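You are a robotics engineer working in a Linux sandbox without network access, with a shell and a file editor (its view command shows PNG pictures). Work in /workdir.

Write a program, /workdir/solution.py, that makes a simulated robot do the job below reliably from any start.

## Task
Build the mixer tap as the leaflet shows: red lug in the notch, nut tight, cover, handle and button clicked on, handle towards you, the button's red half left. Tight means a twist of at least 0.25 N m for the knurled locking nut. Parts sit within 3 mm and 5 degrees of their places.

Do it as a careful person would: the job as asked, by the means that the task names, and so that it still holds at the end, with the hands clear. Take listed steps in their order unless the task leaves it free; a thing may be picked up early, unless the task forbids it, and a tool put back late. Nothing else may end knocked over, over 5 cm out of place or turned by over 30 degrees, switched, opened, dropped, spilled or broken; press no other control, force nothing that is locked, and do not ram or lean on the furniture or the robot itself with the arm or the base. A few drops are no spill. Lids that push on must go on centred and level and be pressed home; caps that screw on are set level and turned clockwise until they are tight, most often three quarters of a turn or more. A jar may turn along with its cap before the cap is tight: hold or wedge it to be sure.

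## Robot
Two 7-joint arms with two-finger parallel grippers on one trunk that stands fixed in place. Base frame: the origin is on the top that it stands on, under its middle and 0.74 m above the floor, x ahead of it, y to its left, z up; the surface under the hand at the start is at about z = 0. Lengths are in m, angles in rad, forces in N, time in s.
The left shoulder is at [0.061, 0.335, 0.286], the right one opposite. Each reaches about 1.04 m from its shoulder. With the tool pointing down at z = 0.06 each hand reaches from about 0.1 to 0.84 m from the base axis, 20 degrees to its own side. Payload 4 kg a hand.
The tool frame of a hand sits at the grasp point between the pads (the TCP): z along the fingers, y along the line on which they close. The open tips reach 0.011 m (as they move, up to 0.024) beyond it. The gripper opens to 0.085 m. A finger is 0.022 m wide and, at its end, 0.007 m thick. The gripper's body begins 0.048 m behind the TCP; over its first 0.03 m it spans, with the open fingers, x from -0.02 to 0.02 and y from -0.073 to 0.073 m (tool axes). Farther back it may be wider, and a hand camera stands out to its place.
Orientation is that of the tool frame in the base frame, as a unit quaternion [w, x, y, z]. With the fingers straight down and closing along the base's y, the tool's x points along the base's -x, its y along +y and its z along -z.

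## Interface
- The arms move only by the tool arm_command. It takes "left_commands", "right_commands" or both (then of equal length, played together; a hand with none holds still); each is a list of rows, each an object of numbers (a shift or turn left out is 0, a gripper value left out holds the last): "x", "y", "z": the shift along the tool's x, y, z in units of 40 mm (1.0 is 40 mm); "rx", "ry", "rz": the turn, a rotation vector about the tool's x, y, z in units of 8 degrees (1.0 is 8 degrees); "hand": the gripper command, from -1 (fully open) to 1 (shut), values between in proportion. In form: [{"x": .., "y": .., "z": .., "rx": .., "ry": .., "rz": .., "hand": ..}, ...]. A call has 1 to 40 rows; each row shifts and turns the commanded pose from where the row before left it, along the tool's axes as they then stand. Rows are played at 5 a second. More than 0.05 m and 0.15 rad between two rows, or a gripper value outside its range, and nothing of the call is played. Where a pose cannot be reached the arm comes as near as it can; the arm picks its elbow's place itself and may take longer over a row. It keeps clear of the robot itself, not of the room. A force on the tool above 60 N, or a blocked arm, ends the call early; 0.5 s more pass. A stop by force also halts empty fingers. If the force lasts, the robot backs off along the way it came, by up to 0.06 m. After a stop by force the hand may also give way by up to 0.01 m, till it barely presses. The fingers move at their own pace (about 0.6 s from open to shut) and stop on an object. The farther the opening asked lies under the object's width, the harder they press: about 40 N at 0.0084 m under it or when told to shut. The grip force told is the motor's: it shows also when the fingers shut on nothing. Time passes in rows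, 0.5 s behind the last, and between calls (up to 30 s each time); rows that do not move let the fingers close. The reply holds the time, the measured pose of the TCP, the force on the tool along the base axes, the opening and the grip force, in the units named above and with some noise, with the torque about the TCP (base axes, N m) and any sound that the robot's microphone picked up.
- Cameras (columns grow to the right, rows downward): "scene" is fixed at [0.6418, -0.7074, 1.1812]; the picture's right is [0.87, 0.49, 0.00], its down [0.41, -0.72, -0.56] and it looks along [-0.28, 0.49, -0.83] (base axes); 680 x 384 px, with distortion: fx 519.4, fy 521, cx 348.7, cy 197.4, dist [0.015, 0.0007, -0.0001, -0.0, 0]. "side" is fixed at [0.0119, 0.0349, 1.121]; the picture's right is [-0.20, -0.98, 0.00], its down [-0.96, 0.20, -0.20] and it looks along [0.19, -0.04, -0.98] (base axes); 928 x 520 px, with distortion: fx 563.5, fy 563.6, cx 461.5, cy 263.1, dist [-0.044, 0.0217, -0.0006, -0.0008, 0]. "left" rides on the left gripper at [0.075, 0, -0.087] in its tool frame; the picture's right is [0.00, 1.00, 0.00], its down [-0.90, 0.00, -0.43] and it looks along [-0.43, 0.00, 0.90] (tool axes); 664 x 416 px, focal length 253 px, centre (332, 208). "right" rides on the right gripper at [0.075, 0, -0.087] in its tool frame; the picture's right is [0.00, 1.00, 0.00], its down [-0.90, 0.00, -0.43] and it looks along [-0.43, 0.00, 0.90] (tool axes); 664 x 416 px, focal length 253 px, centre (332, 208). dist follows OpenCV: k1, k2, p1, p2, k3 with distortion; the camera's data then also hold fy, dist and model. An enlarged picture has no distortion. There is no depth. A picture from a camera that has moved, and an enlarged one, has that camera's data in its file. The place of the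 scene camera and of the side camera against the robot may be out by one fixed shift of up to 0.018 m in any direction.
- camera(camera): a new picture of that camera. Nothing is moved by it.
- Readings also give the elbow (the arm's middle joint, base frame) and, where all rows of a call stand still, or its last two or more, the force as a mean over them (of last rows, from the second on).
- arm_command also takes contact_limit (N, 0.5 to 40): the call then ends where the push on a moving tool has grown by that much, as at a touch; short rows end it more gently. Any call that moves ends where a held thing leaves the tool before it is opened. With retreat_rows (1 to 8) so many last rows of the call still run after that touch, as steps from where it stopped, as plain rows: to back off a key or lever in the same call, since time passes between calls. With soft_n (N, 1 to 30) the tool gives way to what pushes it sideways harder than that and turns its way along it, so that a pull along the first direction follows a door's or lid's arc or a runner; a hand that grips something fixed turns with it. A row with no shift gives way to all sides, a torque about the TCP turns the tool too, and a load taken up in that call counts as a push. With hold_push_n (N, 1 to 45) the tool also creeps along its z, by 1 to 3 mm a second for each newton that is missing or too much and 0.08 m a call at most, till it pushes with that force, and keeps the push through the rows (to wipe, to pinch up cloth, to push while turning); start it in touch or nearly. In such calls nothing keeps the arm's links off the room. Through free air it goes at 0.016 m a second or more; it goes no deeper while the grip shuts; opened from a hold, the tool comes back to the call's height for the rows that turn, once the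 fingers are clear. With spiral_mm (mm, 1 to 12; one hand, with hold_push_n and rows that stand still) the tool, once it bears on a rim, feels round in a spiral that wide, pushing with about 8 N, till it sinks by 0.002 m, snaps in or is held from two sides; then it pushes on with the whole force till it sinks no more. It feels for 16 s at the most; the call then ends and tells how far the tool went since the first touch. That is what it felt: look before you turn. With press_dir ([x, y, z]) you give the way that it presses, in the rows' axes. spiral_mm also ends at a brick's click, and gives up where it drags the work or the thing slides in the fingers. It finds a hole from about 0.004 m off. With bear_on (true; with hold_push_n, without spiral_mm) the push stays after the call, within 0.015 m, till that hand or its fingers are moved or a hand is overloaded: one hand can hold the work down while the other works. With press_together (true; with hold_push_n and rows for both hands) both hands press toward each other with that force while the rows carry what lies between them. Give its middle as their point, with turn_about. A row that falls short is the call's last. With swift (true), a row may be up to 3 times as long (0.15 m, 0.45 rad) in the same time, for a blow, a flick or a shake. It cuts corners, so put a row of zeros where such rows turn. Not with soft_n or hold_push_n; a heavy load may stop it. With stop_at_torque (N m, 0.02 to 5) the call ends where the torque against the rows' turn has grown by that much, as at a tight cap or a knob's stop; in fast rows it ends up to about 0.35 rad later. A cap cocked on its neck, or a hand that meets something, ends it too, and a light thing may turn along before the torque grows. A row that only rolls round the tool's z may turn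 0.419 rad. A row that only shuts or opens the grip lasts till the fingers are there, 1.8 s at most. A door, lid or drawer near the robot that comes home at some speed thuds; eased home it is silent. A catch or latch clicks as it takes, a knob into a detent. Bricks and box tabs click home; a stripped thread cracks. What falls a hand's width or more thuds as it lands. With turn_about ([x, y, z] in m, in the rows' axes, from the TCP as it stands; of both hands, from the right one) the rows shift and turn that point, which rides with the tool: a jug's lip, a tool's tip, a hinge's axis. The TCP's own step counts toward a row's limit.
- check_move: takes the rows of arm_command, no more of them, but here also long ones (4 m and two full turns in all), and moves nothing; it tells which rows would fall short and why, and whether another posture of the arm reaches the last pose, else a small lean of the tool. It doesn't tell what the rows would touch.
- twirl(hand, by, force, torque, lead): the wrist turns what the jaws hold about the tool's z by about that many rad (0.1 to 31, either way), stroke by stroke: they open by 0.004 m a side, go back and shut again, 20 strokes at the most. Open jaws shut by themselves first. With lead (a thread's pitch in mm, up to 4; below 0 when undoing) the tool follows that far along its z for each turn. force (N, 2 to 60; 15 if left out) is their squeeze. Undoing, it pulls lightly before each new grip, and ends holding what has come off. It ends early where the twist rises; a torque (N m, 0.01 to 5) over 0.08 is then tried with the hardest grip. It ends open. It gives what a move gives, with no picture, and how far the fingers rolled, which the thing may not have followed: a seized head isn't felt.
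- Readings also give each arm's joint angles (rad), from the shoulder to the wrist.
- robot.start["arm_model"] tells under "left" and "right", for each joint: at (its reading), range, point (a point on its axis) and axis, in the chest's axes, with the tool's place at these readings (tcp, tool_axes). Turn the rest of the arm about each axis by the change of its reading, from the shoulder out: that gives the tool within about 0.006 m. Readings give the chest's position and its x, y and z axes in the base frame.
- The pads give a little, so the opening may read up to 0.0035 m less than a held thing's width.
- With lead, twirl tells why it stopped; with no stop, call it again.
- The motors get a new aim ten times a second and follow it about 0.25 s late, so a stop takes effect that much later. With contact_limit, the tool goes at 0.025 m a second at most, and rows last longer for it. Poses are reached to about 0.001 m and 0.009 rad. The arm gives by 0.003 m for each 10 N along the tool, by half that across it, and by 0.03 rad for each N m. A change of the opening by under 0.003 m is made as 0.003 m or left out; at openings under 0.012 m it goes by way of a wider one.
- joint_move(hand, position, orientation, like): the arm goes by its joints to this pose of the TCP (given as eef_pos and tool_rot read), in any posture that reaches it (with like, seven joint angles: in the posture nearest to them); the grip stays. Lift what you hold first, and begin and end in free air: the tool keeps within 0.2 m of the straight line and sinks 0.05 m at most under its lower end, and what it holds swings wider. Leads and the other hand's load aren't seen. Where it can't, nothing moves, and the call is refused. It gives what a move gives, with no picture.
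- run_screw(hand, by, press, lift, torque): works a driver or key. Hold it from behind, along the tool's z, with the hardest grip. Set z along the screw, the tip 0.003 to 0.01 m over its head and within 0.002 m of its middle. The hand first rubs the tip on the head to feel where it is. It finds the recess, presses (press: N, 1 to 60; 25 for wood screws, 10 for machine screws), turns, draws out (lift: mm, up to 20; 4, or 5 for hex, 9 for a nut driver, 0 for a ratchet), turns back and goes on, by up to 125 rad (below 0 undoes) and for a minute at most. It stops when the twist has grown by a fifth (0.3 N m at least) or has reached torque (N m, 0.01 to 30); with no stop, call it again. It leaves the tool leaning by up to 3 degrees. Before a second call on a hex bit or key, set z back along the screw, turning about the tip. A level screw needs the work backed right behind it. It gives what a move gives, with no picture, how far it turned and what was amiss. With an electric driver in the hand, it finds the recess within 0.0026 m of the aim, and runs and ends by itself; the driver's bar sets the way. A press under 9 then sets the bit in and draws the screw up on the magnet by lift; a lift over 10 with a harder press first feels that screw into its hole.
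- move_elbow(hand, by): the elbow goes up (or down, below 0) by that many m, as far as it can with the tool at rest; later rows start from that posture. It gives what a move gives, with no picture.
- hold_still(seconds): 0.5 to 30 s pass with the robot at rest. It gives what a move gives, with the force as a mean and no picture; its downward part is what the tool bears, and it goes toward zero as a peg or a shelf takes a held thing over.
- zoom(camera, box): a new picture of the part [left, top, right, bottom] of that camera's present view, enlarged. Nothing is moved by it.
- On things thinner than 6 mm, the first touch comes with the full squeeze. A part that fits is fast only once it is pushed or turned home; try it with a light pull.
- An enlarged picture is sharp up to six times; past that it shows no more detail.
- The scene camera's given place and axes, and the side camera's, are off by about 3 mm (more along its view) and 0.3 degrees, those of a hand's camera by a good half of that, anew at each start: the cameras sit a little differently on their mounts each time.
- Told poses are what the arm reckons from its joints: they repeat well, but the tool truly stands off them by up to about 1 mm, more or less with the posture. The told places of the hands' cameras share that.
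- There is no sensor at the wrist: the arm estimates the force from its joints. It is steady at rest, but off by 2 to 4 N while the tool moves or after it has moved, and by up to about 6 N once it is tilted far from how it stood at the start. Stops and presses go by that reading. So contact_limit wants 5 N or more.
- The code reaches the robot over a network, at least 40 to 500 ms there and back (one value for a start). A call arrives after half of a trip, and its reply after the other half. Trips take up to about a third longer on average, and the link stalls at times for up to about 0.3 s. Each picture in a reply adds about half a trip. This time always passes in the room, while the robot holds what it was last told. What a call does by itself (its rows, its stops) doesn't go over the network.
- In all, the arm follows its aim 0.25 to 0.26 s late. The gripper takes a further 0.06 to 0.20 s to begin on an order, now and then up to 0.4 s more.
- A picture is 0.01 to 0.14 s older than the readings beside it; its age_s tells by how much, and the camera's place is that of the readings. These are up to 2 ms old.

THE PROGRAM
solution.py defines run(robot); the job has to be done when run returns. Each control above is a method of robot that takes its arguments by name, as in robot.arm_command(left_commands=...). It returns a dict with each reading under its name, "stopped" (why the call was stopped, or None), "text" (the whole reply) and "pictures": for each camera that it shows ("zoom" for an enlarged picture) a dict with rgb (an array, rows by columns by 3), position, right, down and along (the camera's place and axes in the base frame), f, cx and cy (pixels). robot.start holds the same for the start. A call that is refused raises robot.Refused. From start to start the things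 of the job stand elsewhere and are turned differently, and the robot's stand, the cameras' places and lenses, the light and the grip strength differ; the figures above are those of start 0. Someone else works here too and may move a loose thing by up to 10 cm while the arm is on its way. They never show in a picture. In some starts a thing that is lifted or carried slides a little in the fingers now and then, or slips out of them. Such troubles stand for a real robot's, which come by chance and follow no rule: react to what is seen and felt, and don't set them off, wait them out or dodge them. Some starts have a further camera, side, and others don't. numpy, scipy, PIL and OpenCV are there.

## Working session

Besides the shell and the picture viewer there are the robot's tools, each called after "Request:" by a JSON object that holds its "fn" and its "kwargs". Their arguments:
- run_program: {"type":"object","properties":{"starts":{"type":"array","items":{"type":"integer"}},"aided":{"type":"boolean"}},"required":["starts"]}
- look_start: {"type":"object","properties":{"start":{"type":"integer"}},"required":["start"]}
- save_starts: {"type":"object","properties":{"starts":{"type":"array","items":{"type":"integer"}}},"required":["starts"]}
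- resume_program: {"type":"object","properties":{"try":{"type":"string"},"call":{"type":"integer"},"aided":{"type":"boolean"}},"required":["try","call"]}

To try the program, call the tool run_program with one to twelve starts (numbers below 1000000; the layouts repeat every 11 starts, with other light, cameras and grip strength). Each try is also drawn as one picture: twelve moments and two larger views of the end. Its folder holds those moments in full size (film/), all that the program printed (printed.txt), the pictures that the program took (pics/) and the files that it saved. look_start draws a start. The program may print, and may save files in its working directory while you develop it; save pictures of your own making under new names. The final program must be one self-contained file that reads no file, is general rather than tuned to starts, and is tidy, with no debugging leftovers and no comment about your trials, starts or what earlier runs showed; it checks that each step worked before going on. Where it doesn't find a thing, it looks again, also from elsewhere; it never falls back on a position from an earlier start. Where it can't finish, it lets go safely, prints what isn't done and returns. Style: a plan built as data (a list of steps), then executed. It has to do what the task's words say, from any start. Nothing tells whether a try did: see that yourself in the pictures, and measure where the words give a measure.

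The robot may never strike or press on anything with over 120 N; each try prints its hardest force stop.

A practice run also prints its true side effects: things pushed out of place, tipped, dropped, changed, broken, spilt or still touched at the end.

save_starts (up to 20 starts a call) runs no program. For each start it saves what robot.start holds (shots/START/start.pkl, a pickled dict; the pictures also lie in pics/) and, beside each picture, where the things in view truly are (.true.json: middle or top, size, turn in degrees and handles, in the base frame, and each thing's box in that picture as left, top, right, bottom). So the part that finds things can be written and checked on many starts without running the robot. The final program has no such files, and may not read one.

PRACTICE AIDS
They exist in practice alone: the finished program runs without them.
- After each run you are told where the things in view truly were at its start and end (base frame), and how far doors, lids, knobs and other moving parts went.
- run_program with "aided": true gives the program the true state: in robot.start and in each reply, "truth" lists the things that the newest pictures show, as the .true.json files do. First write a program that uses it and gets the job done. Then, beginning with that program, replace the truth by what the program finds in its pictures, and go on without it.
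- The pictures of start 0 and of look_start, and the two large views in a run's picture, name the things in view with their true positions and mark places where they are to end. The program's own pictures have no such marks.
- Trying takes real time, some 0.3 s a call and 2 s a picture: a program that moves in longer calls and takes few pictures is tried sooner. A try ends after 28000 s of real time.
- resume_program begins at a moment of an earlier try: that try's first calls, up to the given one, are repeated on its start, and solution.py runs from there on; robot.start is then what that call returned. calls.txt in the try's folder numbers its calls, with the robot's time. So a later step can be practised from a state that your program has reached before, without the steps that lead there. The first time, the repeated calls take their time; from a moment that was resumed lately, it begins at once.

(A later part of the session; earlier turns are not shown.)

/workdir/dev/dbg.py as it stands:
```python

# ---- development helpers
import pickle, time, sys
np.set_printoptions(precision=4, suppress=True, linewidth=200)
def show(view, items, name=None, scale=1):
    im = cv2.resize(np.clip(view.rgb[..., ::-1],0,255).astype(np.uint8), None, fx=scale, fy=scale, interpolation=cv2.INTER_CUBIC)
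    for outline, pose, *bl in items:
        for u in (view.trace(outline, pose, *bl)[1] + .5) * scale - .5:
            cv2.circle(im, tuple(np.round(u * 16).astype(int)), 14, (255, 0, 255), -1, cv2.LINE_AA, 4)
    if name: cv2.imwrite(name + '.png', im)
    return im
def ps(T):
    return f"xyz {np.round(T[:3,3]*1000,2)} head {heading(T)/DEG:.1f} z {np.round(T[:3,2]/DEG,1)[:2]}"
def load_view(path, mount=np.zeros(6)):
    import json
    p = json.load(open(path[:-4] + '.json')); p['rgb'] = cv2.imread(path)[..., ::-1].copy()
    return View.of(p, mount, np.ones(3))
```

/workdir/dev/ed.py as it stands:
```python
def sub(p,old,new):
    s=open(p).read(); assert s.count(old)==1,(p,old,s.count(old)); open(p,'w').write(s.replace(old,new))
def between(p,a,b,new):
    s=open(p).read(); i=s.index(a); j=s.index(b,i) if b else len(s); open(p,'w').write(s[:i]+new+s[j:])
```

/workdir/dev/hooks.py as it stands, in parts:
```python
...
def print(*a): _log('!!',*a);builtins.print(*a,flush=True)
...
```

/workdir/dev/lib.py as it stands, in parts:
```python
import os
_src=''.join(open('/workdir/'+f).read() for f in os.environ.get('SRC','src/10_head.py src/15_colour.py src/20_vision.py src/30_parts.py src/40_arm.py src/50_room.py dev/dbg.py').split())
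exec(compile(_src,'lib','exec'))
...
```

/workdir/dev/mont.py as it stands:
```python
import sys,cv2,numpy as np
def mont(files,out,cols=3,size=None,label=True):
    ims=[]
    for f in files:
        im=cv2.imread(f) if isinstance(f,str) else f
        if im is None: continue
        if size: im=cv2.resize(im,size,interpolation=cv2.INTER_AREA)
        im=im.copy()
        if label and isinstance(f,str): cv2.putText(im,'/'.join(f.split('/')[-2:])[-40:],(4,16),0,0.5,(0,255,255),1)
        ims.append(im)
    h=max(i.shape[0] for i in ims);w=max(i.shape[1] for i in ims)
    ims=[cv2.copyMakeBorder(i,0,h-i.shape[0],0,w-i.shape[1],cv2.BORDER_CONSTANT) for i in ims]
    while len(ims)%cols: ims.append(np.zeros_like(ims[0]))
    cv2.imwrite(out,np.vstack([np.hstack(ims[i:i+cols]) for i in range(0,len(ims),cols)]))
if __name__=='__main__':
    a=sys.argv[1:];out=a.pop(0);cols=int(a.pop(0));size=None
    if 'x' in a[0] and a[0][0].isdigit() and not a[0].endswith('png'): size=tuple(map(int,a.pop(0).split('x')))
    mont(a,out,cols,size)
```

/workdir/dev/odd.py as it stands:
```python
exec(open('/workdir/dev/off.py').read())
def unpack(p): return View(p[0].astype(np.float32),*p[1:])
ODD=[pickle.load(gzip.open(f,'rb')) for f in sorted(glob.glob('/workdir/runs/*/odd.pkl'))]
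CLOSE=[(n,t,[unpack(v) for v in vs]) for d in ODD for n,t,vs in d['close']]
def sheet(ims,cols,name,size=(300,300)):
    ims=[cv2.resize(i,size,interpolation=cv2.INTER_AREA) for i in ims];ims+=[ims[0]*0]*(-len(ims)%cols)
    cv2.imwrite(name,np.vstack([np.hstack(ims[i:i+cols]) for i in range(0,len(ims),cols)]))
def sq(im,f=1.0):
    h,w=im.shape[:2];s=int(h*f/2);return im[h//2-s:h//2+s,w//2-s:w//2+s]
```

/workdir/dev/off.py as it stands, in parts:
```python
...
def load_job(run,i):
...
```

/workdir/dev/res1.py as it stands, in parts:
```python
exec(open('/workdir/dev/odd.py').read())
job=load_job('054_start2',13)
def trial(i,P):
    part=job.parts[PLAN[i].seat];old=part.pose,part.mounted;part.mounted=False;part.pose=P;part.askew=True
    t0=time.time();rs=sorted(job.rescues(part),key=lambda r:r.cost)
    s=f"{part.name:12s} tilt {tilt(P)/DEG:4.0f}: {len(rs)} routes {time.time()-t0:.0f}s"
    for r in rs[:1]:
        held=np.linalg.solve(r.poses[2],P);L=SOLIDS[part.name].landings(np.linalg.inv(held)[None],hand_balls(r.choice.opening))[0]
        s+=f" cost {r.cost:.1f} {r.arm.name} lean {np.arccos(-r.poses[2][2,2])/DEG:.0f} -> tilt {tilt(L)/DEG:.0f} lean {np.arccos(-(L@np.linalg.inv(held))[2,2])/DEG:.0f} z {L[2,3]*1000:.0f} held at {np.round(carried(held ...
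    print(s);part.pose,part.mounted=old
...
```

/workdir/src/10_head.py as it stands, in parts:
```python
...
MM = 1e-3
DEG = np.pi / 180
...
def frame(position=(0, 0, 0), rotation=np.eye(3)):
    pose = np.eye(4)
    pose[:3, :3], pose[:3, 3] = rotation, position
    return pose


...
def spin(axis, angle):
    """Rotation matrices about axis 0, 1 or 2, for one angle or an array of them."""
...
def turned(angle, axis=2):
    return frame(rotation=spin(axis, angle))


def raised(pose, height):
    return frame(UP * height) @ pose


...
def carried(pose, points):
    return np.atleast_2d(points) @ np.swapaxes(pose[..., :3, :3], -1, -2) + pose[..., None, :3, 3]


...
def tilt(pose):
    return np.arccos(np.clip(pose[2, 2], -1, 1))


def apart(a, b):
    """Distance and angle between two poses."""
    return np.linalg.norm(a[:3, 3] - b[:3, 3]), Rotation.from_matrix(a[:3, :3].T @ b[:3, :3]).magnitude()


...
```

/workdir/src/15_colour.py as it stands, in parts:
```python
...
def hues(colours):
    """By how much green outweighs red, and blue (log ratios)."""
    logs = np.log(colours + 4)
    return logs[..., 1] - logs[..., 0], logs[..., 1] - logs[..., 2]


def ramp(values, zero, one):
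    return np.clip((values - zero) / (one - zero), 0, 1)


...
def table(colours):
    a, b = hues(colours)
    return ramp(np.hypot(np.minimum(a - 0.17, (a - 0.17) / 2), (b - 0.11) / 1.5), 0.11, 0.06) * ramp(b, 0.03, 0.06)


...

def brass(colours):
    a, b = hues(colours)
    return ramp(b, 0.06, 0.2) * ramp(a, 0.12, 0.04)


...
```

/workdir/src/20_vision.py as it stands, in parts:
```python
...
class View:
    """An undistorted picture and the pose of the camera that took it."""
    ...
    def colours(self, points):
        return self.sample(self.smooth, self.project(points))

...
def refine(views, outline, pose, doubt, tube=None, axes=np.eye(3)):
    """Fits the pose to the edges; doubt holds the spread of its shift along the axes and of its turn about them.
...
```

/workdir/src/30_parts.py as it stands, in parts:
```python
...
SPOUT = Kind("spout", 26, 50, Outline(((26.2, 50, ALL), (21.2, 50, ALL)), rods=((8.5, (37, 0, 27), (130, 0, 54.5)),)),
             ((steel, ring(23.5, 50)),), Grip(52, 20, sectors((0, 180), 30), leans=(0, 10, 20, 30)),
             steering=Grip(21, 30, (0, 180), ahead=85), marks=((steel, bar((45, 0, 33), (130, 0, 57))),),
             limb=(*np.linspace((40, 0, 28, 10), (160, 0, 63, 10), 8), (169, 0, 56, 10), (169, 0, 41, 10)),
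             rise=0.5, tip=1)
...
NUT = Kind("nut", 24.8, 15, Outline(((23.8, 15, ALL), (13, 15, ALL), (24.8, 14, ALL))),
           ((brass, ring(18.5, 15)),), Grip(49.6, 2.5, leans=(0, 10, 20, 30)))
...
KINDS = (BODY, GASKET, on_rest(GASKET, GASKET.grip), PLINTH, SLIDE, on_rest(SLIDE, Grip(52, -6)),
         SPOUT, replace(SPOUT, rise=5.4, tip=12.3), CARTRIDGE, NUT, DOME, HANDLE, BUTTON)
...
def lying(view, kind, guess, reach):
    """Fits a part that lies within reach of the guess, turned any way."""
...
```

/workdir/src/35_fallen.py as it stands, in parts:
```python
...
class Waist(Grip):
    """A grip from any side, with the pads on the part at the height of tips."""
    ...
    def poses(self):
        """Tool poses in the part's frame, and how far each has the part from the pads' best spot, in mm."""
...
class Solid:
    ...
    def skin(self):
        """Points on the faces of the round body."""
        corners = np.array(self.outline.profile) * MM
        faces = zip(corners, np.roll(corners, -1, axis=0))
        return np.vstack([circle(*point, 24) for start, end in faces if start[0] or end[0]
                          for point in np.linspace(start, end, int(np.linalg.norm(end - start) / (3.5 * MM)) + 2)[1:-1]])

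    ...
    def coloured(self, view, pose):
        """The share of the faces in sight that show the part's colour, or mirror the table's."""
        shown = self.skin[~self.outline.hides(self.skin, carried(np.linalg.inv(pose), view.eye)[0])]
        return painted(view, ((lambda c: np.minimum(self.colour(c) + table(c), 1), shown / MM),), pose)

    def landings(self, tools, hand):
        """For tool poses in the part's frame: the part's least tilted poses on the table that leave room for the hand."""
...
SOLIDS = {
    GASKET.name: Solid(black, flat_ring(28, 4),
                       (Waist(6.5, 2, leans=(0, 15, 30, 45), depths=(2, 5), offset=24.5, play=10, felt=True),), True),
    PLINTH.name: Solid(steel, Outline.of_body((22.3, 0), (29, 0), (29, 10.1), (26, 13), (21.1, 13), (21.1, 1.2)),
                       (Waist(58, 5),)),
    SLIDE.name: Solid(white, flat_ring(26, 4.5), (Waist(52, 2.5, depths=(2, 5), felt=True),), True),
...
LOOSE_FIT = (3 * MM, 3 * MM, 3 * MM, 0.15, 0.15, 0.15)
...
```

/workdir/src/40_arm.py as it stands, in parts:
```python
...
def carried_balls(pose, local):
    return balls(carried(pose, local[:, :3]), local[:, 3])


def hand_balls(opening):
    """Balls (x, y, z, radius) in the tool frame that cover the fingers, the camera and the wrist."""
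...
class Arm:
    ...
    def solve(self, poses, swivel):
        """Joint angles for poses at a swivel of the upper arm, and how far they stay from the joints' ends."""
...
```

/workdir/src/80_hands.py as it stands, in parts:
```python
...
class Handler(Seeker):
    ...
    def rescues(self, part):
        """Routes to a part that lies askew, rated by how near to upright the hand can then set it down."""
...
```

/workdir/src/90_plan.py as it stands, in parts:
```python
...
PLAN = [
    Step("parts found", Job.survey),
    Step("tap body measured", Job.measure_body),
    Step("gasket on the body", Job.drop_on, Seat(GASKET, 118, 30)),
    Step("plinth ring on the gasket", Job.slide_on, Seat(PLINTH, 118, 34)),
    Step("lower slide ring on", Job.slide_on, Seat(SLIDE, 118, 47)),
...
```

View /workdir/my/m.png

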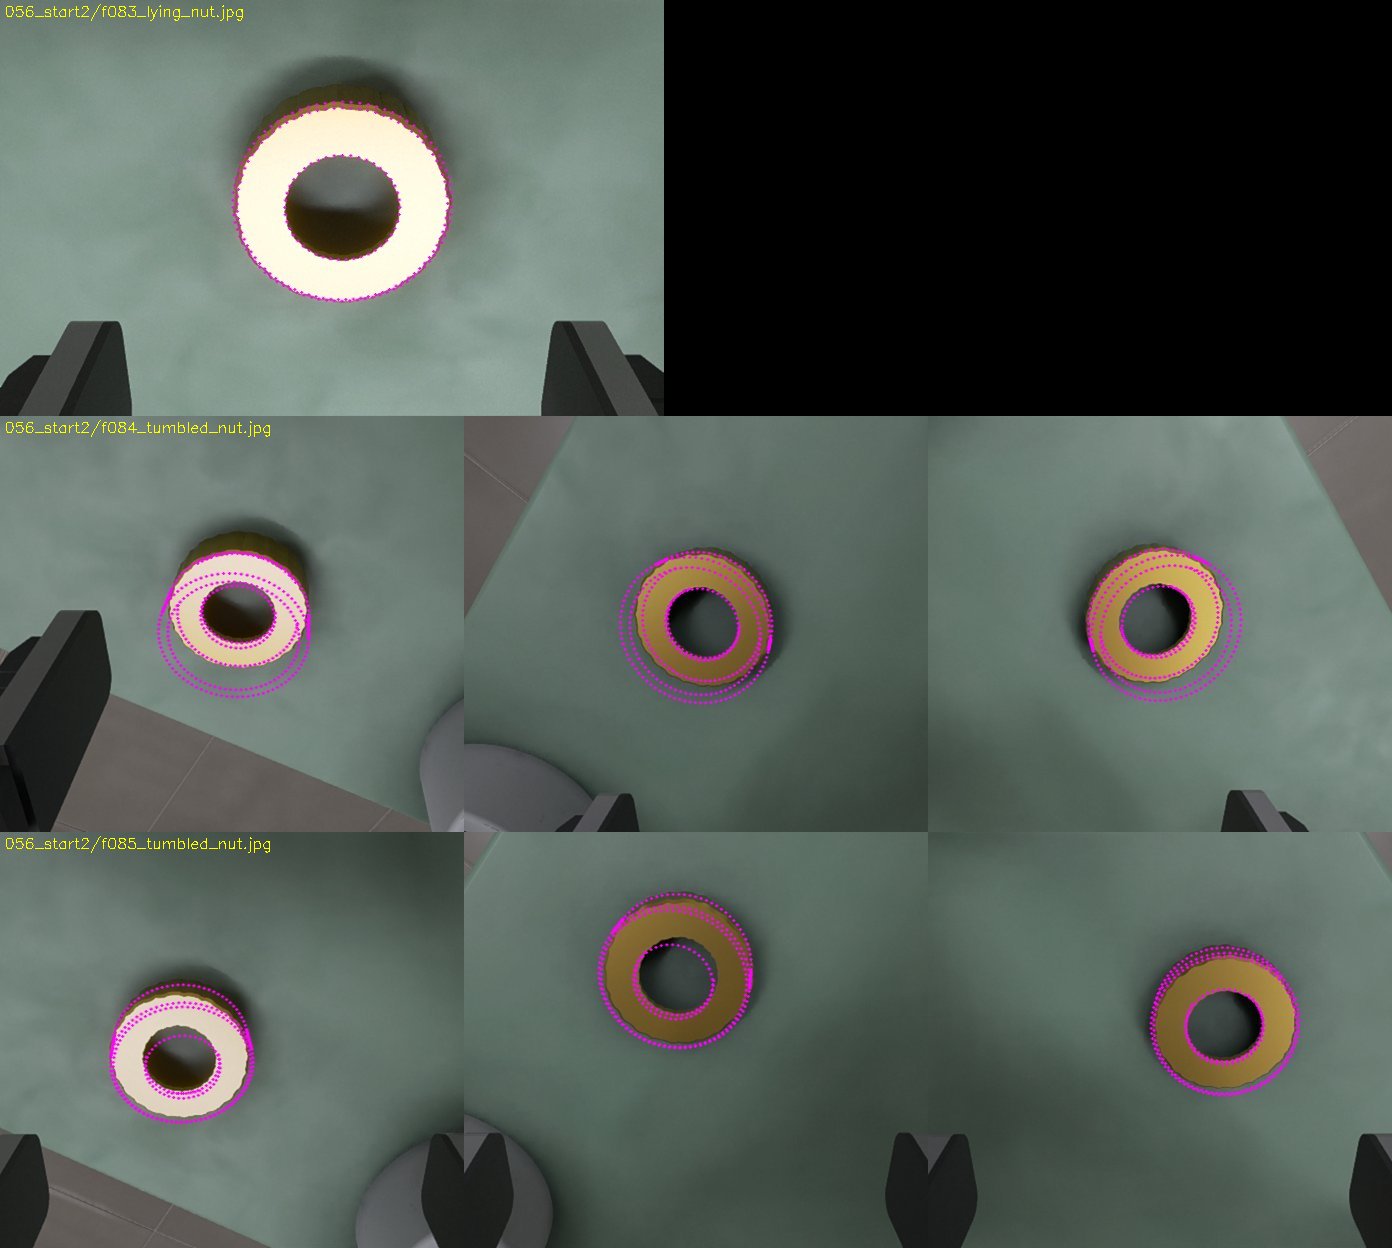

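```bash
cd /workdir && cat dev/off.py | head -30; cat > dev/g1.py <<'E'
exec(open('/workdir/dev/off.py').read())
d=pickle.load(open('runs/056_start2/f083_lying_nut.pkl','rb'));v=View(d['rgb'].astype(np.float32),d['pose'],d['f'],d['centre'])
c=v.colours(carried(d['fit'],NUT.paints[0][1]*MM));print(np.round(c[::4]),np.round(hues(c[::4]),2),brass(c).mean())
P=d['fit']
for f in sorted(glob.glob('runs/056_start2/f08[456]*.pkl')):
    d=pickle.load(open(f,'rb'));vs=[View(r.astype(np.float32),*x) for r,*x in d['views']]
    S=SOLIDS['nut'];Q,q=refine(vs,S.outline,P,LOOSE_FIT,d['args'][3])
    print(f,round(q,2),[round(float(S.coloured(v,Q)),2) for v in vs])
    for v in vs:
        c=v.colours(carried(Q,NUT.paints[0][1]*MM));print('   ',np.round(np.median(c,0)),np.round(np.median(hues(c),1),2),round(lying(v,NUT,Q,3*MM).score,2))
E
python3 dev/g1.py
```

```text
import os,glob,gzip
os.environ['SRC']=' '.join(sorted(f[9:] for f in glob.glob('/workdir/src/[1-9]*.py')))+' dev/dbg.py'
exec(open('/workdir/dev/lib.py').read())
class Fake:
    Refused=Exception
def load_job(run,i):
    st=pickle.load(gzip.open(f'/workdir/runs/{run}/state{i}.pkl','rb'))
    r=Fake();r.start=pickle.load(open('/workdir/shots/0/start.pkl','rb'));r.start.update(st['start'])
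    job=Job(r,[s.seat for s in PLAN if s.seat]);job.tap=st['tap']
    for p,(k,*x) in zip(job.parts.values(),st['parts']): p.kind=KINDS[k];p.pose,p.last_place,p.mounted,p.clicked=x[:4]
    for a,x in zip(job.arms,st['arms']): a.mount,a.tap,a.gain=x
    job.room.free,job.room.known=st['room'];job.note_fixtures();job.woodwork=st.get('woodwork',job.woodwork)
    return job
[[255. 244. 215.]
 [255. 250. 226.]
 [255. 252. 229.]
 [255. 251. 228.]
 [255. 253. 230.]
 [255. 249. 227.]] [[-0.04 -0.02 -0.01 -0.01 -0.01 -0.02]
 [ 0.12  0.1   0.09  0.09  0.09  0.09]] 0.27487564
runs/056_start2/f084_tumbled_nut.pkl 0.64 [0.22, 0.55, 0.45]
    [228. 213. 185.] [-0.07  0.14] 0.47
    [135. 107.  51.] [-0.22  0.7 ] 0.76
    [190. 159.  79.] [-0.17  0.67] 0.72
runs/056_start2/f085_tumbled_nut.pkl 0.68 [0.15, 0.6, 0.53]
    [224. 212. 193.] [-0.06  0.09] 0.16
    [110.  88.  40.] [-0.22  0.74] 0.72
    [139. 112.  53.] [-0.22  0.7 ] 0.81
runs/056_start2/f086_tumbled_nut.pkl 0.71 [0.19, 0.6, 0.53]
    [216. 202. 180.] [-0.06  0.11] 0.3
    [115.  92.  42.] [-0.22  0.73] 0.7
    [141. 113.  55.] [-0.21  0.7 ] 0.81
```

```bash
cd /workdir && python3 - <<'E'
import sys;sys.path.insert(0,'dev')
from ed import *
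sub('src/15_colour.py',"""def brass(colours):
    a, b = hues(colours)
    return ramp(b, 0.06, 0.2) * ramp(a, 0.12, 0.04)
""","""def glare(colours):
    return ramp(colours.min(-1), 130, 170)


def brass(colours):
    a, b = hues(colours)
    return np.maximum(ramp(b, 0.06, 0.2) * ramp(a, 0.12, 0.04), 0.7 * glare(colours))
""")
sub('src/35_fallen.py',"or mirror the table's.","or mirror the table or a lamp.")
sub('src/35_fallen.py',"self.colour(c) + table(c), 1)","self.colour(c) + table(c) + glare(c), 1)")
E
python3 dev/g1.py | tail -13; grep -v "^   #" runs/056_start10/log.txt | sed -n '/=== 6/,$p' | cut -c1-170 | head -70
```

```text
 [ 0.12  0.1   0.09  0.09  0.09  0.09]] 0.7
runs/056_start2/f084_tumbled_nut.pkl 0.64 [0.77, 0.55, 0.45]
    [228. 213. 185.] [-0.07  0.14] 0.66
    [135. 107.  51.] [-0.22  0.7 ] 0.76
    [190. 159.  79.] [-0.17  0.67] 0.72
runs/056_start2/f085_tumbled_nut.pkl 0.68 [0.77, 0.6, 0.53]
    [224. 212. 193.] [-0.06  0.09] 0.53
    [110.  88.  40.] [-0.22  0.74] 0.72
    [139. 112.  53.] [-0.22  0.7 ] 0.81
runs/056_start2/f086_tumbled_nut.pkl 0.71 [0.79, 0.6, 0.53]
    [216. 202. 180.] [-0.06  0.11] 0.53
    [115.  92.  42.] [-0.22  0.73] 0.7
    [141. 113.  55.] [-0.21  0.7 ] 0.81
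=== 6 spout on (call 282, t 474, real 327)
  take right cost 1.87 yaw 146 lean 11 swivel -0.00
    f049_lying_spout q 0.72 xyz [163.01 229.99   0.19] head -64.3 z [ 0.8 -0.9] | d [ 0.8 -0.9 -0.4] 0.8deg
    f050_lying_spout q 0.65 xyz [159.85 236.33   3.45] head -63.2 z [ 3.9 -8.1] | d [-2.3  5.5 -2. ] 3.7deg
    f051_still_spout q 0.77 d [ 0.1  0.1 -0.4]
!! FUMBLE spout [-49.  16. 135.] w 0.04
!! spout on: fumbled
  take left cost 0.06 yaw 46 lean 0 swivel 0.00
  odd spots [[54.0, 213.0], [57.0, 112.0]]
  take right cost -0.88 yaw -115 lean 0 swivel -0.00
    f052_tumbled_spout q 0.48 spot [ 54. 213.   0.] xyz [ 37. 227.  26.] tilt 89 37s
    f053_lying_spout q 0.06 xyz [ 42.05 225.92   0.67] head -74.0 z [ 0.4 -1.3] | d [ 4.9 -0.9  0.2] 30.0deg
    f054_lying_spout q 0.04 xyz [ 39.87 225.87   0.64] head -82.7 z [ 0.4 -1.2] | d [ 2.8 -1.   0.1] 21.2deg
    f055_lying_spout q 0.07 xyz [ 37.3  220.29   0.4 ] head -83.4 z [ 0.4 -0.7] | d [ 0.2 -6.5 -0.1] 20.5deg
    f056_lying_spout q 0.04 xyz [ 30.28 227.04   5.44] head -74.0 z [  3.6 -11.7] | d [-6.8  0.2  0. ] 30.0deg
    f057_lying_spout q 0.05 xyz [ 37.01 230.23   5.37] head -83.3 z [  1.5 -12.1] | d [-0.1  3.4 -0. ] 20.7deg
    f058_lying_spout q 0.05 xyz [ 32.02 220.88   5.45] head -73.8 z [  4.1 -11.6] | d [-5.1 -6.   0. ] 30.3deg
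  examine True askew
!! spout on: no hand gets at the spout
  take right cost 0.25 yaw 81 lean 0 swivel -0.00
  odd spots [[56.0, 113.0], [41.0, 56.0]]
  take right cost -1.69 yaw -160 lean 0 swivel -0.00
    f059_tumbled_spout q 0.27 spot [ 56. 113.   0.] xyz [ 43. 108.  41.] tilt 69 42s
  examine False 
  take right cost -1.01 yaw 140 lean 0 swivel -0.00
    f060_tumbled_spout q 0.20 spot [41. 56.  0.] xyz [64. 52. 36.] tilt 91 64s
  examine False 
  take left cost 0.08 yaw -99 lean 0 swivel 0.00
  odd spots [[58.0, 182.0], [53.0, 88.0]]
  take right cost -0.87 yaw -145 lean 0 swivel -0.00
    f061_tumbled_spout q 0.23 spot [ 58. 182.   0.] xyz [ 37. 168.  47.] tilt 106 41s
  examine False 
  take right cost -1.25 yaw 155 lean 0 swivel -0.00
    f062_tumbled_spout q 0.23 spot [53. 88.  0.] xyz [ 57. 106.  41.] tilt 109 39s
  examine False 
  take right cost 0.36 yaw 90 lean 0 swivel -0.00
  odd spots [[63.0, 184.0], [55.0, 93.0]]
  take left cost 0.03 yaw 0 lean 0 swivel 0.00
  odd spots [[54.0, 212.0], [54.0, 108.0]]
  take right cost -0.91 yaw -115 lean 0 swivel -0.00
    f063_tumbled_spout q 0.38 spot [ 54. 212.   0.] xyz [ 38. 227.  26.] tilt 87 35s
  examine False 
  take left cost 0.39 yaw 180 lean 0 swivel 0.45
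  odd spots [[93.0, 595.0], [199.0, 219.0]]
  take left cost -1.01 yaw -160 lean 0 swivel 0.00
    f064_tumbled_spout q 0.00 spot [ 93. 595.   0.]  31s
  examine False 
  take right cost -0.92 yaw -145 lean 0 swivel -0.00
    f065_tumbled_spout q 0.21 spot [199. 219.   0.] xyz [196. 208.  33.] tilt 98 26s
  examine False 
  take left cost 0.06 yaw 0 lean 0 swivel 0.00
  odd spots [[50.0, 212.0], [55.0, 132.0]]
  take left cost 0.06 yaw 0 lean 0 swivel 0.00
  odd spots [[52.0, 204.0], [57.0, 104.0]]
  take right cost 0.07 yaw 90 lean 0 swivel -0.00
  odd spots [[55.0, 193.0], [64.0, 99.0]]
  take left cost 0.10 yaw -90 lean 0 swivel 0.00
  odd spots [[50.0, 214.0], [56.0, 99.0]]
  take left cost 0.55 yaw -90 lean 0 swivel 0.45
  odd spots []
  take left cost 0.09 yaw 180 lean 0 swivel 0.00
  odd spots [[212.0, 157.0], [204.0, 392.0]]
  take right cost -1.03 yaw -145 lean 0 swivel -0.00
    f066_tumbled_spout q 0.00 spot [212. 157.   0.]  26s
  examine False 
  take left cost 0.35 yaw 110 lean 0 swivel 0.00
    f067_tumbled_spout q 0.00 spot [204. 392.   0.]  27s
  examine False 
  take left cost 0.47 yaw -90 lean 0 swivel 0.00
  odd spots [[59.0, 212.0], [56.0, 137.0]]
```

```bash
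cd /workdir && python3 dev/mont.py my/m.png 1 runs/056_start10/f052*.jpg runs/056_start10/f063*.jpg; ls runs/056_start10/mosaic*|head -5
```

```text
runs/056_start10/mosaic105.jpg
runs/056_start10/mosaic170.jpg
runs/056_start10/mosaic208.jpg
runs/056_start10/mosaic311.jpg
runs/056_start10/mosaic334.jpg
```

View /workdir/my/m.png

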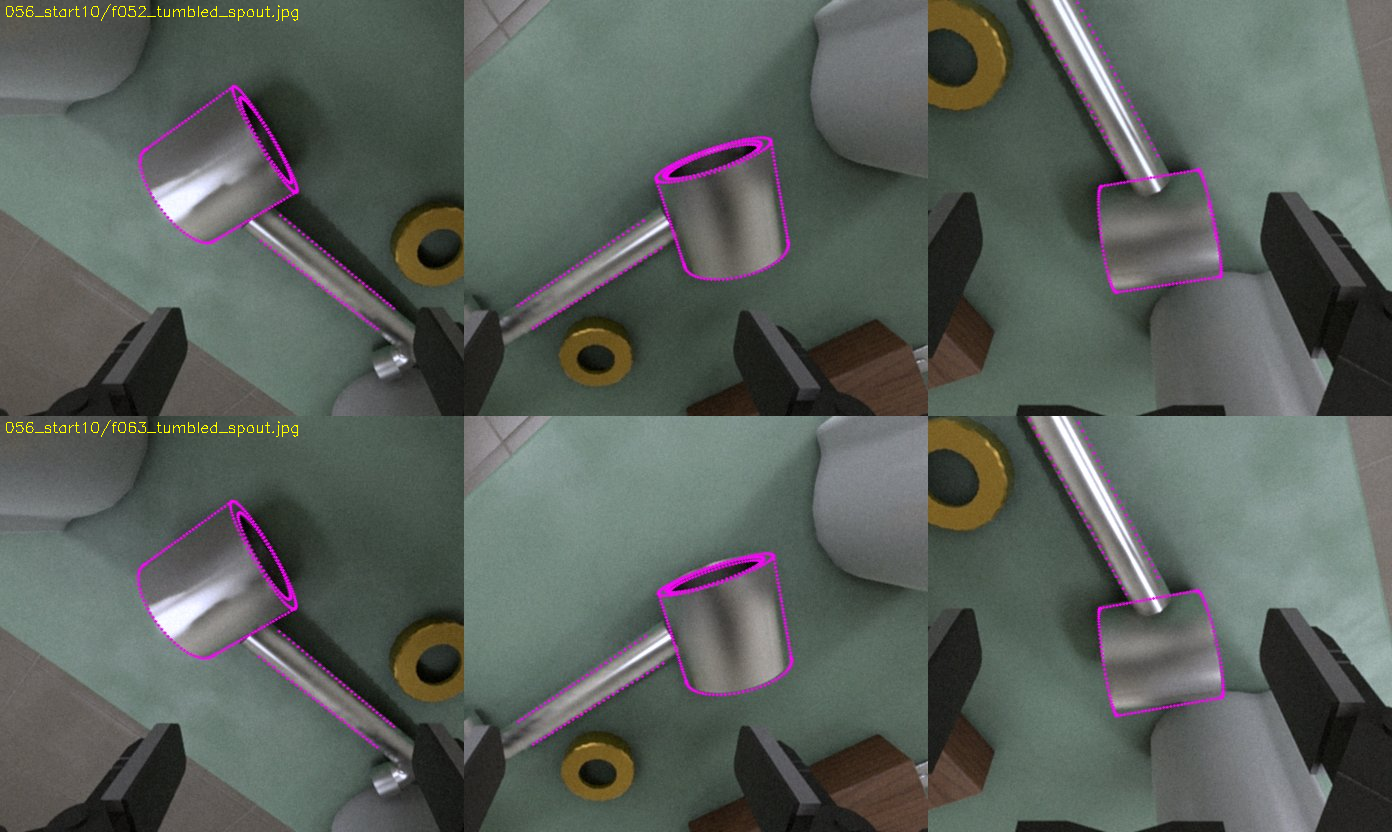

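```bash
cd /workdir && for k in spout handle cartridge nut dome plinth slide gasket button; do echo "$k: $(grep -h "tumbled_$k" runs/05[3-6]*/log.txt | awk '{print $3}' | sort -n | tr '\n' ' ')"; done; cat > dev/res2.py <<'E'
exec(open('/workdir/dev/odd.py').read())
job=load_job('056_start10',6)
d=pickle.load(open(glob.glob('runs/056_start10/f052*.pkl')[0],'rb'));P0=d['fit']
def trial(i,P):
    part=job.parts[PLAN[i].seat];old=part.pose,part.mounted;part.mounted=False;part.pose=P;part.askew=True
    t0=time.time();rs=sorted(job.rescues(part),key=lambda r:r.cost)
    s=f"{part.name:12s} tilt {tilt(P)/DEG:4.0f}: {len(rs)} routes {time.time()-t0:.0f}s"
    for r in rs[:1]:
        held=np.linalg.solve(r.poses[2],P);L=SOLIDS[part.name].landings(np.linalg.inv(held)[None],hand_balls(r.choice.opening))[0]
        s+=f" cost {r.cost:.1f} w {r.choice.width} tips {r.choice.tips} {r.arm.name} lean {np.arccos(-r.poses[2][2,2])/DEG:.0f} -> tilt {tilt(L)/DEG:.0f} lean {np.arccos(-(L@np.linalg.inv(held))[2,2])/DEG:.0f} z {L[2,3]*1000:.0f} close {np.round(held[1,:3],2)} appr {np.round(held[2,:3],2)}"
    print(s);part.pose,part.mounted=old
P1=P0.copy();P1[:2,3]=(0.15,-0.1)
inv=frame((0.15,-0.1,0.05),spin(0,np.pi)@spin(1,8*DEG));inv=raised(inv,-carried_balls(inv,SPOUT.limb_balls)[:,2].min()+0.01);print(inv[2,3])
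for W in ([Waist(52,25)],[Waist(52,42)],[Waist(52,45)],[Waist(52,8)],[Waist(17,30,ahead=48,turns=(0,180))]):
    SOLIDS['spout']=replace(SOLIDS['spout'],waists=tuple(W));print(W[0].tips)
    for P in P0,P1,inv: trial(6,P)
E
python3 dev/res2.py
```

```text
spout: 0.00 0.00 0.00 0.00 0.20 0.21 0.23 0.23 0.26 0.27 0.27 0.31 0.35 0.38 0.48 0.53 0.66 0.72 
handle: 0.00 0.23 0.25 0.29 0.40 0.54 0.55 0.56 0.56 0.56 0.57 0.59 0.65 0.66 0.68 
cartridge: 0.55 0.56 0.59 0.62 0.64 0.65 0.67 0.67 0.68 0.69 0.70 0.71 0.71 
nut: 0.26 0.27 0.29 0.33 0.37 0.43 0.61 0.64 0.64 0.65 0.67 
dome: 0.00 0.00 0.21 0.24 0.24 0.25 0.25 0.26 0.27 0.27 0.29 0.68 0.68 0.69 0.71 
plinth: 0.00 0.00 0.00 0.20 0.23 0.24 0.24 0.24 0.25 0.25 0.25 0.25 0.26 0.27 0.27 0.27 0.27 0.27 0.27 0.28 0.28 0.29 0.30 0.31 0.32 0.34 0.34 0.34 0.36 0.38 0.38 0.39 0.43 0.46 0.67 0.68 0.69 0.73 0.74 0.75 0.75 0.76 0.76 0.77 0.79 0.80 0.80 0.80 0.81 0.81 0.81 0.81 0.82 0.83 
slide: 0.62 0.63 0.65 0.66 0.70 0.70 0.71 0.71 0.73 0.73 0.73 0.74 0.74 0.76 0.76 0.77 0.78 0.78 0.78 0.78 0.79 0.80 
gasket: 0.23 0.25 0.27 0.69 0.69 0.70 0.72 0.73 0.75 0.77 0.78 0.78 0.78 0.78 0.78 0.78 0.79 0.79 0.80 0.80 0.81 0.82 0.83 0.84 0.85 0.87 0.92 
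button: 0.00 0.00 0.00 0.00 0.22 0.23 0.25 0.25 0.25 0.26 0.27 0.28 0.30 0.31 0.32 0.32 0.33 0.34 0.34 0.35 0.36 0.40 0.53 0.54 0.65 0.67 0.67 0.67 0.68 0.69 0.70 0.70 0.70 0.71 0.72 0.73 0.79 0.91 0.92 
0.05011919217710847
25
spout        tilt   89: 0 routes 1s
spout        tilt   89: 48 routes 2s cost 2.3 w 52 tips 25 left lean 37 -> tilt 0 lean 60 z -0 close [ 0.87 -0.5   0.  ] appr [ 0.43  0.75 -0.5 ]
spout        tilt  172: 48 routes 4s cost 13.9 w 52 tips 25 left lean 42 -> tilt 48 lean 82 z 19 close [ 0.26  0.97 -0.  ] appr [-0.74  0.2   0.64]
42
spout        tilt   89: 48 routes 1s cost 2.6 w 52 tips 42 right lean 35 -> tilt 0 lean 55 z -0 close [-0.97  0.26  0.  ] appr [ 0.21  0.79 -0.57]
spout        tilt   89: 48 routes 1s cost 2.0 w 52 tips 42 left lean 33 -> tilt 0 lean 65 z -0 close [ 0.87 -0.5  -0.  ] appr [ 0.45  0.78 -0.42]
spout        tilt  172: 48 routes 0s cost 16.1 w 52 tips 42 right lean 42 -> tilt 45 lean 85 z 21 close [-0.26  0.97  0.  ] appr [-0.74 -0.2   0.64]
45
spout        tilt   89: 48 routes 1s cost 2.2 w 52 tips 45 right lean 35 -> tilt 0 lean 55 z -0 close [-0.97  0.26  0.  ] appr [ 0.21  0.79 -0.57]
spout        tilt   89: 48 routes 2s cost 1.9 w 52 tips 45 left lean 33 -> tilt 0 lean 65 z -0 close [ 0.87 -0.5  -0.  ] appr [ 0.45  0.78 -0.42]
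spout        tilt  172: 0 routes 0s
8
spout        tilt   89: 28 routes 1s cost 6.8 w 52 tips 8 right lean 36 -> tilt 6 lean 54 z 6 close [ 0.97  0.26 -0.  ] appr [-0.22  0.84 -0.5 ]
spout        tilt   89: 48 routes 2s cost 2.1 w 52 tips 8 left lean 41 -> tilt 0 lean 55 z 3 close [ 0.87 -0.5   0.  ] appr [ 0.41  0.71 -0.57]
spout        tilt  172: 48 routes 4s cost 12.5 w 52 tips 8 right lean 53 -> tilt 42 lean 78 z 21 close [-0.5   0.87  0.  ] appr [-0.75 -0.43  0.5 ]
30
spout        tilt   89: 0 routes 0s
spout        tilt   89: 0 routes 0s
spout        tilt  172: 48 routes 0s cost 18.0 w 17 tips 30 right lean 37 -> tilt 45 lean 90 z 21 close [0. 1. 0.] appr [-0.71  0.    0.71]
```

```bash
cd /workdir && grep -H "tumbled_\(spout\|handle\|nut\|button\)" runs/05[3-6]*/log.txt | awk '$4>=0.30 && $4<0.55' | cut -c1-150 | grep -v "button q 0.3"; python3 dev/mont.py my/m.png 1 $(grep -H "tumbled_\(spout\|handle\)" runs/05[3-6]*/log.txt | awk '$4>=0.30 && $4<0.45 {split($1,a,"log"); print a[1] $2 ".jpg"}' | head -4)
```

```text
runs/053_start1/log.txt:    f078_tumbled_button q 0.54 spot [ 254. -132.    0.] xyz [ 258. -120.   40.] tilt 100 24s
runs/053_start1/log.txt:    f087_tumbled_button q 0.53 spot [ 255. -124.    0.] xyz [ 258. -120.   40.] tilt 101 26s
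runs/053_start1/log.txt:    f094_tumbled_button q 0.40 spot [  23. -120.    0.] xyz [  10. -133.   23.] tilt 87 31s
runs/054_start3/log.txt:    f063_tumbled_handle q 0.40 spot [ 267. -152.    0.] xyz [ 271. -152.   49.] tilt 86 52s
runs/054_start4/log.txt:    f071_tumbled_handle q 0.54 spot [ 165. -298.    0.] xyz [ 157. -302.   19.] tilt 91 71s
runs/055_start13/log.txt:    f064_tumbled_nut q 0.43 spot [ 13. 151.  -0.] xyz [ 14. 151.  -0.] tilt 7 58s
runs/055_start9/log.txt:    f059_tumbled_spout q 0.53 spot [ 225. -279.    0.] xyz [ 209. -254.   26.] tilt 91 95s
runs/056_start10/log.txt:    f052_tumbled_spout q 0.48 spot [ 54. 213.   0.] xyz [ 37. 227.  26.] tilt 89 37s
runs/056_start10/log.txt:    f063_tumbled_spout q 0.38 spot [ 54. 212.   0.] xyz [ 38. 227.  26.] tilt 87 35s
runs/056_start10/log.txt:    f069_tumbled_spout q 0.31 spot [ 85. 221.   0.] xyz [ 38. 227.  26.] tilt 85 23s
runs/056_start10/log.txt:    f070_tumbled_spout q 0.35 spot [467. 238.   0.] xyz [494. 196.  26.] tilt 88 23s
runs/056_start2/log.txt:    f085_tumbled_nut q 0.37 spot [ 32. 139.   0.] xyz [ 13. 151.   4.] tilt 9 20s
runs/056_start2/log.txt:    f086_tumbled_nut q 0.33 spot [ 36. 160.   0.] xyz [ 12. 150.  27.] tilt 173 23s
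```

View /workdir/my/m.png

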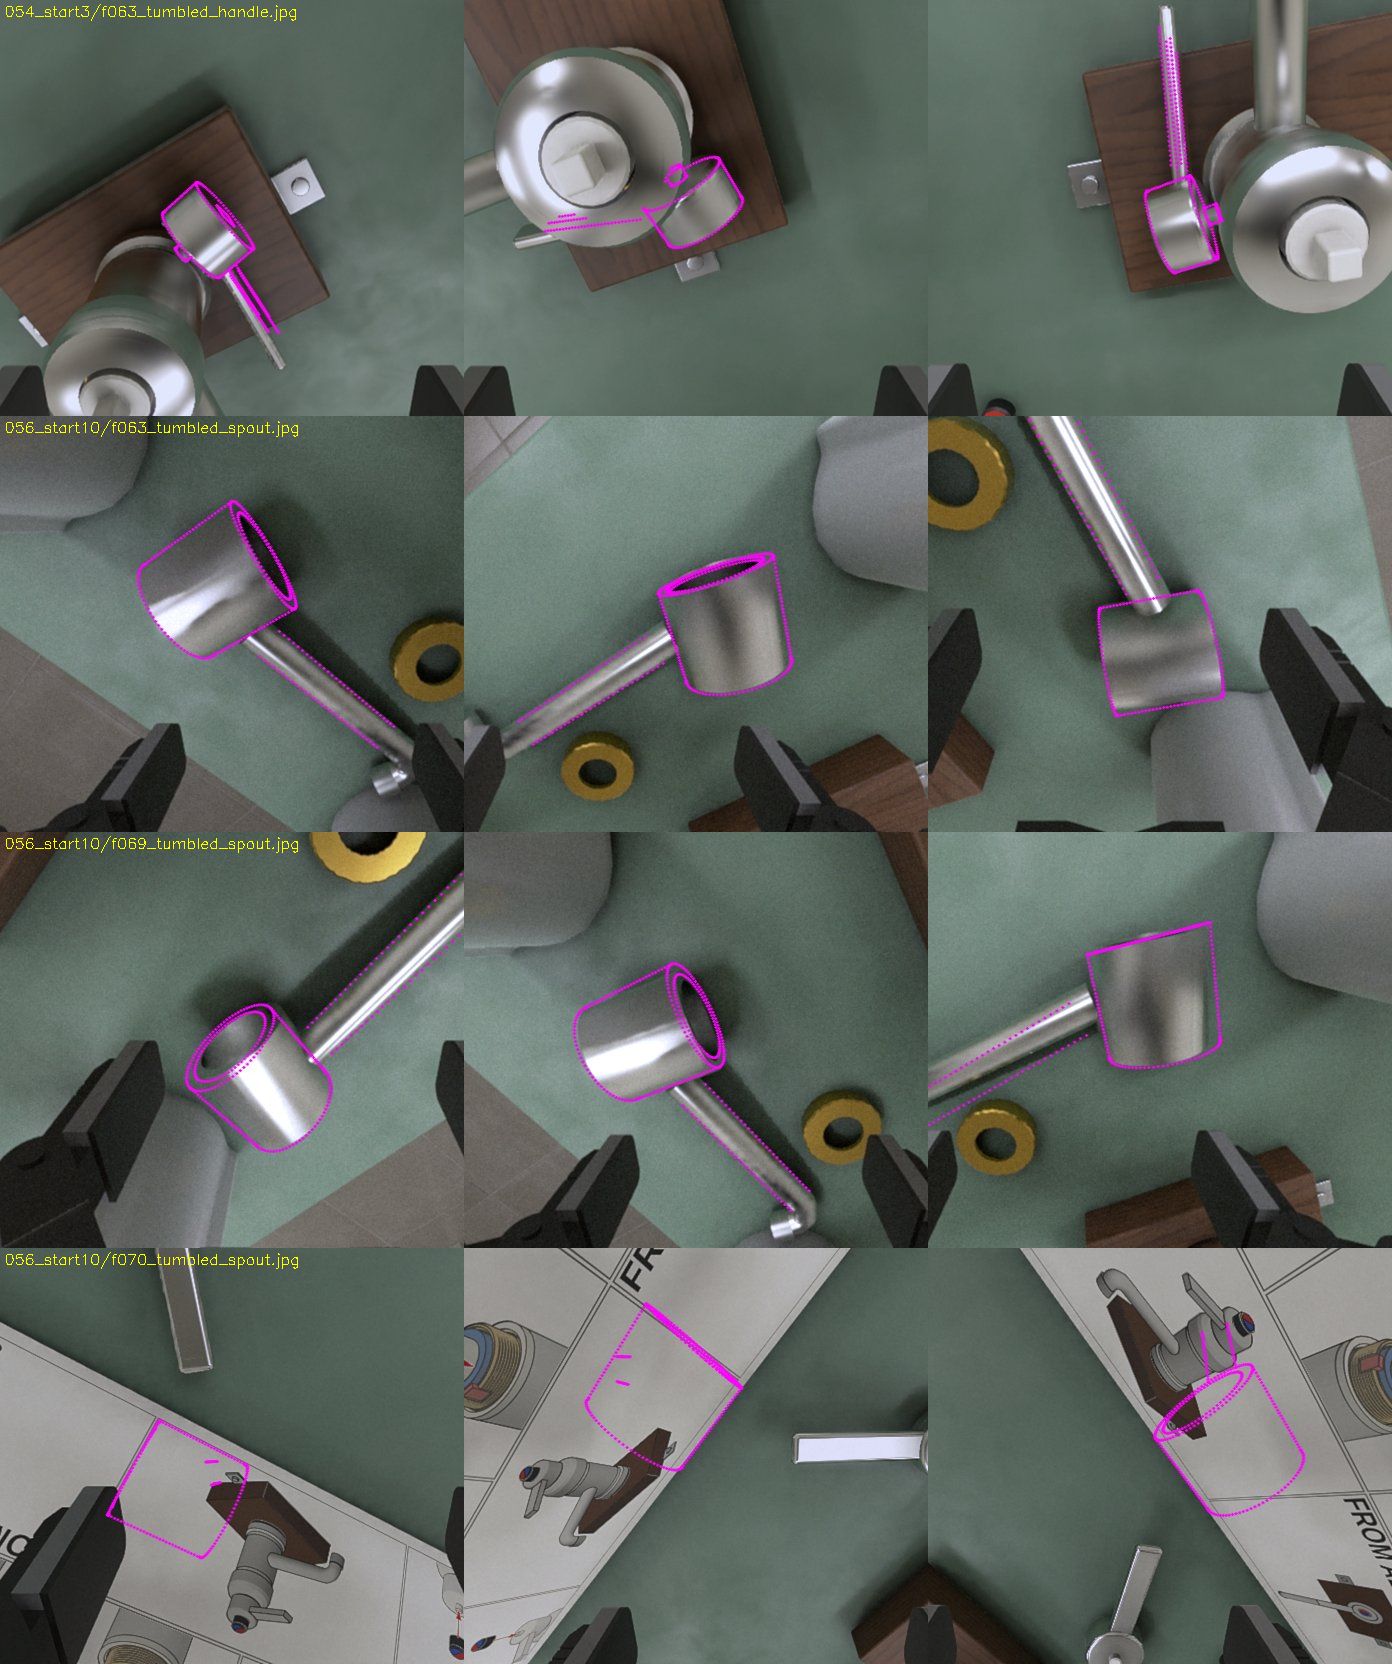

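```bash
cd /workdir && sed -n '/^def refine/,$p' src/20_vision.py; cat > dev/g2.py <<'E'
exec(open('/workdir/dev/off.py').read())
def polish(views,solid,pose,tube):
    best=refine(views,solid.outline,pose,LOOSE_FIT,tube)
    mid=frame(solid.skin.mean(0))
    for rnd in range(2):
        nudged=[best[0]@mid@turned(a*DEG,ax)@np.linalg.inv(mid) for ax in range(3) for a in(-4,4)]
        best=max([best]+[refine(views,solid.outline,p,LOOSE_FIT,tube) for p in nudged],key=lambda f:f[1])
    return best
for f in sorted(glob.glob('runs/05[3-6]*/f*_tumbled_*.pkl')):
    d=pickle.load(open(f,'rb'))
    if not 0.3<=d['q']<0.58: continue
    k=KINDS[d['args'][0]];vs=[View(r.astype(np.float32),*x) for r,*x in d['views']];t0=time.time()
    P,q=polish(vs,SOLIDS[k.name],d['fit'],d['args'][3])
    print(f[5:-4],round(d['q'],2),'->',round(q,2),np.round(P[:3,3]*1000),round(tilt(P)/DEG),f"{apart(P,d['fit'])[1]/DEG:.1f} deg {time.time()-t0:.1f}s")
E
python3 dev/g2.py
```

```text
def refine(views, outline, pose, doubt, tube=None, axes=np.eye(3)):
    """Fits the pose to the edges; doubt holds the spread of its shift along the axes and of its turn about them.

    Returns the pose and the share of the outline that lies on an edge.
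    """
    both = np.kron(np.eye(2), axes)
    stiffness, change = both @ np.diag(1 / np.asarray(doubt, float) ** 2) @ both.T, np.zeros(6)
    for span in (4, 4, 3, 3, 2, 2, 2, 1.5):
        traces = [view.trace(outline, pose, tube)[:3] for view in views]
        if min(len(points) for points, _, _ in traces) < 10:
            return pose, 0.0
        pivot, equations = traces[0][0].mean(0), []
        for view, (points, pixels, normals) in zip(views, traces):
            pull = np.stack([((view.project(points + step) - pixels) * normals).sum(-1) / 1e-5
                             for step in np.eye(3) * 1e-5], axis=-1)
            equations.append((np.hstack([pull, np.cross(points - pivot, pull)]), *view.nearest_edges(pixels, normals, span)))
        rows, offsets, trust = (np.concatenate(each) for each in zip(*equations))
        weighted = rows.T * (trust / (1 + (3 * offsets / span) ** 2))
        step = np.linalg.solve(weighted @ rows + stiffness, weighted @ offsets - stiffness @ change)
        change += step
        pose = frame(pivot) @ twist(step) @ frame(-pivot) @ pose
    return pose, float(np.mean(trust * (np.abs(offsets) < 1.2)))


053_start1/f060_tumbled_handle 0.56 -> 0.59 [  75. -130.   27.] 158 2.4 deg 1.5s
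053_start1/f065_tumbled_handle 0.56 -> 0.61 [  28. -154.   -0.] 2 5.8 deg 1.4s
053_start1/f075_tumbled_button 0.34 -> 0.34 [ 146. -106.    9.] 71 4.0 deg 0.9s
053_start1/f078_tumbled_button 0.54 -> 0.55 [ 258. -120.   40.] 100 4.0 deg 0.9s
053_start1/f084_tumbled_button 0.34 -> 0.35 [284. -78.  11.] 90 4.0 deg 0.9s
053_start1/f087_tumbled_button 0.53 -> 0.55 [ 258. -120.   40.] 101 0.2 deg 0.9s
053_start1/f092_tumbled_button 0.35 -> 0.36 [285. -80.  12.] 90 4.0 deg 1.1s
053_start1/f094_tumbled_button 0.4 -> 0.39 [  10. -133.   23.] 87 0.0 deg 0.9s
053_start1/f095_tumbled_button 0.32 -> 0.33 [ 270. -120.   39.] 90 4.1 deg 1.0s
053_start1/f096_tumbled_button 0.3 -> 0.3 [257.  14.  24.] 95 0.1 deg 0.7s
053_start1/f098_tumbled_button 0.31 -> 0.31 [ 206. -143.   11.] 117 0.1 deg 0.8s
053_start1/f099_tumbled_button 0.33 -> 0.33 [ 145. -108.   14.] 72 0.1 deg 1.0s
053_start1/f102_tumbled_button 0.32 -> 0.34 [295.  18.  24.] 103 4.0 deg 1.1s
054_start2/f097_tumbled_handle 0.57 -> 0.57 [ 184. -199.   -2.] 2 0.3 deg 1.7s
054_start2/f108_tumbled_button 0.36 -> 0.36 [209. -74.  19.] 86 0.1 deg 0.8s
054_start3/f063_tumbled_handle 0.4 -> 0.41 [ 271. -152.   49.] 85 0.7 deg 1.5s
054_start4/f071_tumbled_handle 0.54 -> 0.56 [ 157. -302.   19.] 88 3.4 deg 1.5s
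054_start5/f048_tumbled_cartridge 0.55 -> 0.56 [441. 348.  16.] 90 4.0 deg 1.5s
054_start6/f082_tumbled_cartridge 0.56 -> 0.56 [170.  54.  15.] 87 0.0 deg 1.4s
055_start11/f067_tumbled_handle 0.55 -> 0.56 [ 171. -265.   -1.] 0 0.1 deg 1.4s
055_start13/f064_tumbled_nut 0.43 -> 0.66 [ 14. 151.  -0.] 0 10.9 deg 1.5s
055_start8/f045_tumbled_plinth 0.46 -> 0.46 [-75.  -8.  69.] 129 0.1 deg 1.3s
055_start8/f054_tumbled_plinth 0.43 -> 0.43 [-55. 151.  61.] 86 0.0 deg 1.5s
055_start8/f061_tumbled_plinth 0.34 -> 0.36 [-70.  59.  35.] 72 0.2 deg 1.5s
055_start8/f064_tumbled_plinth 0.38 -> 0.39 [258. 536.  43.] 87 4.0 deg 1.5s
055_start8/f065_tumbled_plinth 0.38 -> 0.39 [ -29. -245.   44.] 71 8.0 deg 0.8s
055_start8/f066_tumbled_plinth 0.39 -> 0.39 [115. 533.  46.] 85 4.0 deg 0.8s
055_start8/f068_tumbled_plinth 0.31 -> 0.3 [-55. -28.  40.] 86 0.0 deg 0.8s
055_start8/f070_tumbled_plinth 0.34 -> 0.35 [268. 536.  40.] 88 4.0 deg 0.8s
055_start8/f071_tumbled_plinth 0.34 -> 0.34 [402. 535.  44.] 88 4.1 deg 0.8s
055_start8/f072_tumbled_plinth 0.36 -> 0.37 [-45. 228.  44.] 73 3.8 deg 0.8s
055_start8/f075_tumbled_plinth 0.32 -> 0.32 [485. -33.  53.] 86 4.2 deg 0.8s
055_start9/f059_tumbled_spout 0.53 -> 0.54 [ 209. -254.   26.] 91 0.4 deg 0.9s
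056_start10/f052_tumbled_spout 0.48 -> 0.52 [ 37. 227.  26.] 90 0.4 deg 0.9s
056_start10/f063_tumbled_spout 0.38 -> 0.48 [ 37. 227.  26.] 90 2.8 deg 0.8s
056_start10/f069_tumbled_spout 0.31 -> 0.46 [ 37. 227.  26.] 90 6.3 deg 0.9s
056_start10/f070_tumbled_spout 0.35 -> 0.36 [494. 196.  26.] 88 0.1 deg 0.9s
056_start14/f082_tumbled_handle 0.56 -> 0.61 [ 134. -516.   -1.] 0 3.0 deg 0.9s
056_start2/f085_tumbled_nut 0.37 -> 0.69 [ 13. 151.  -1.] 0 8.7 deg 1.0s
056_start2/f086_tumbled_nut 0.33 -> 0.34 [ 12. 150.  27.] 174 8.0 deg 1.1s
```

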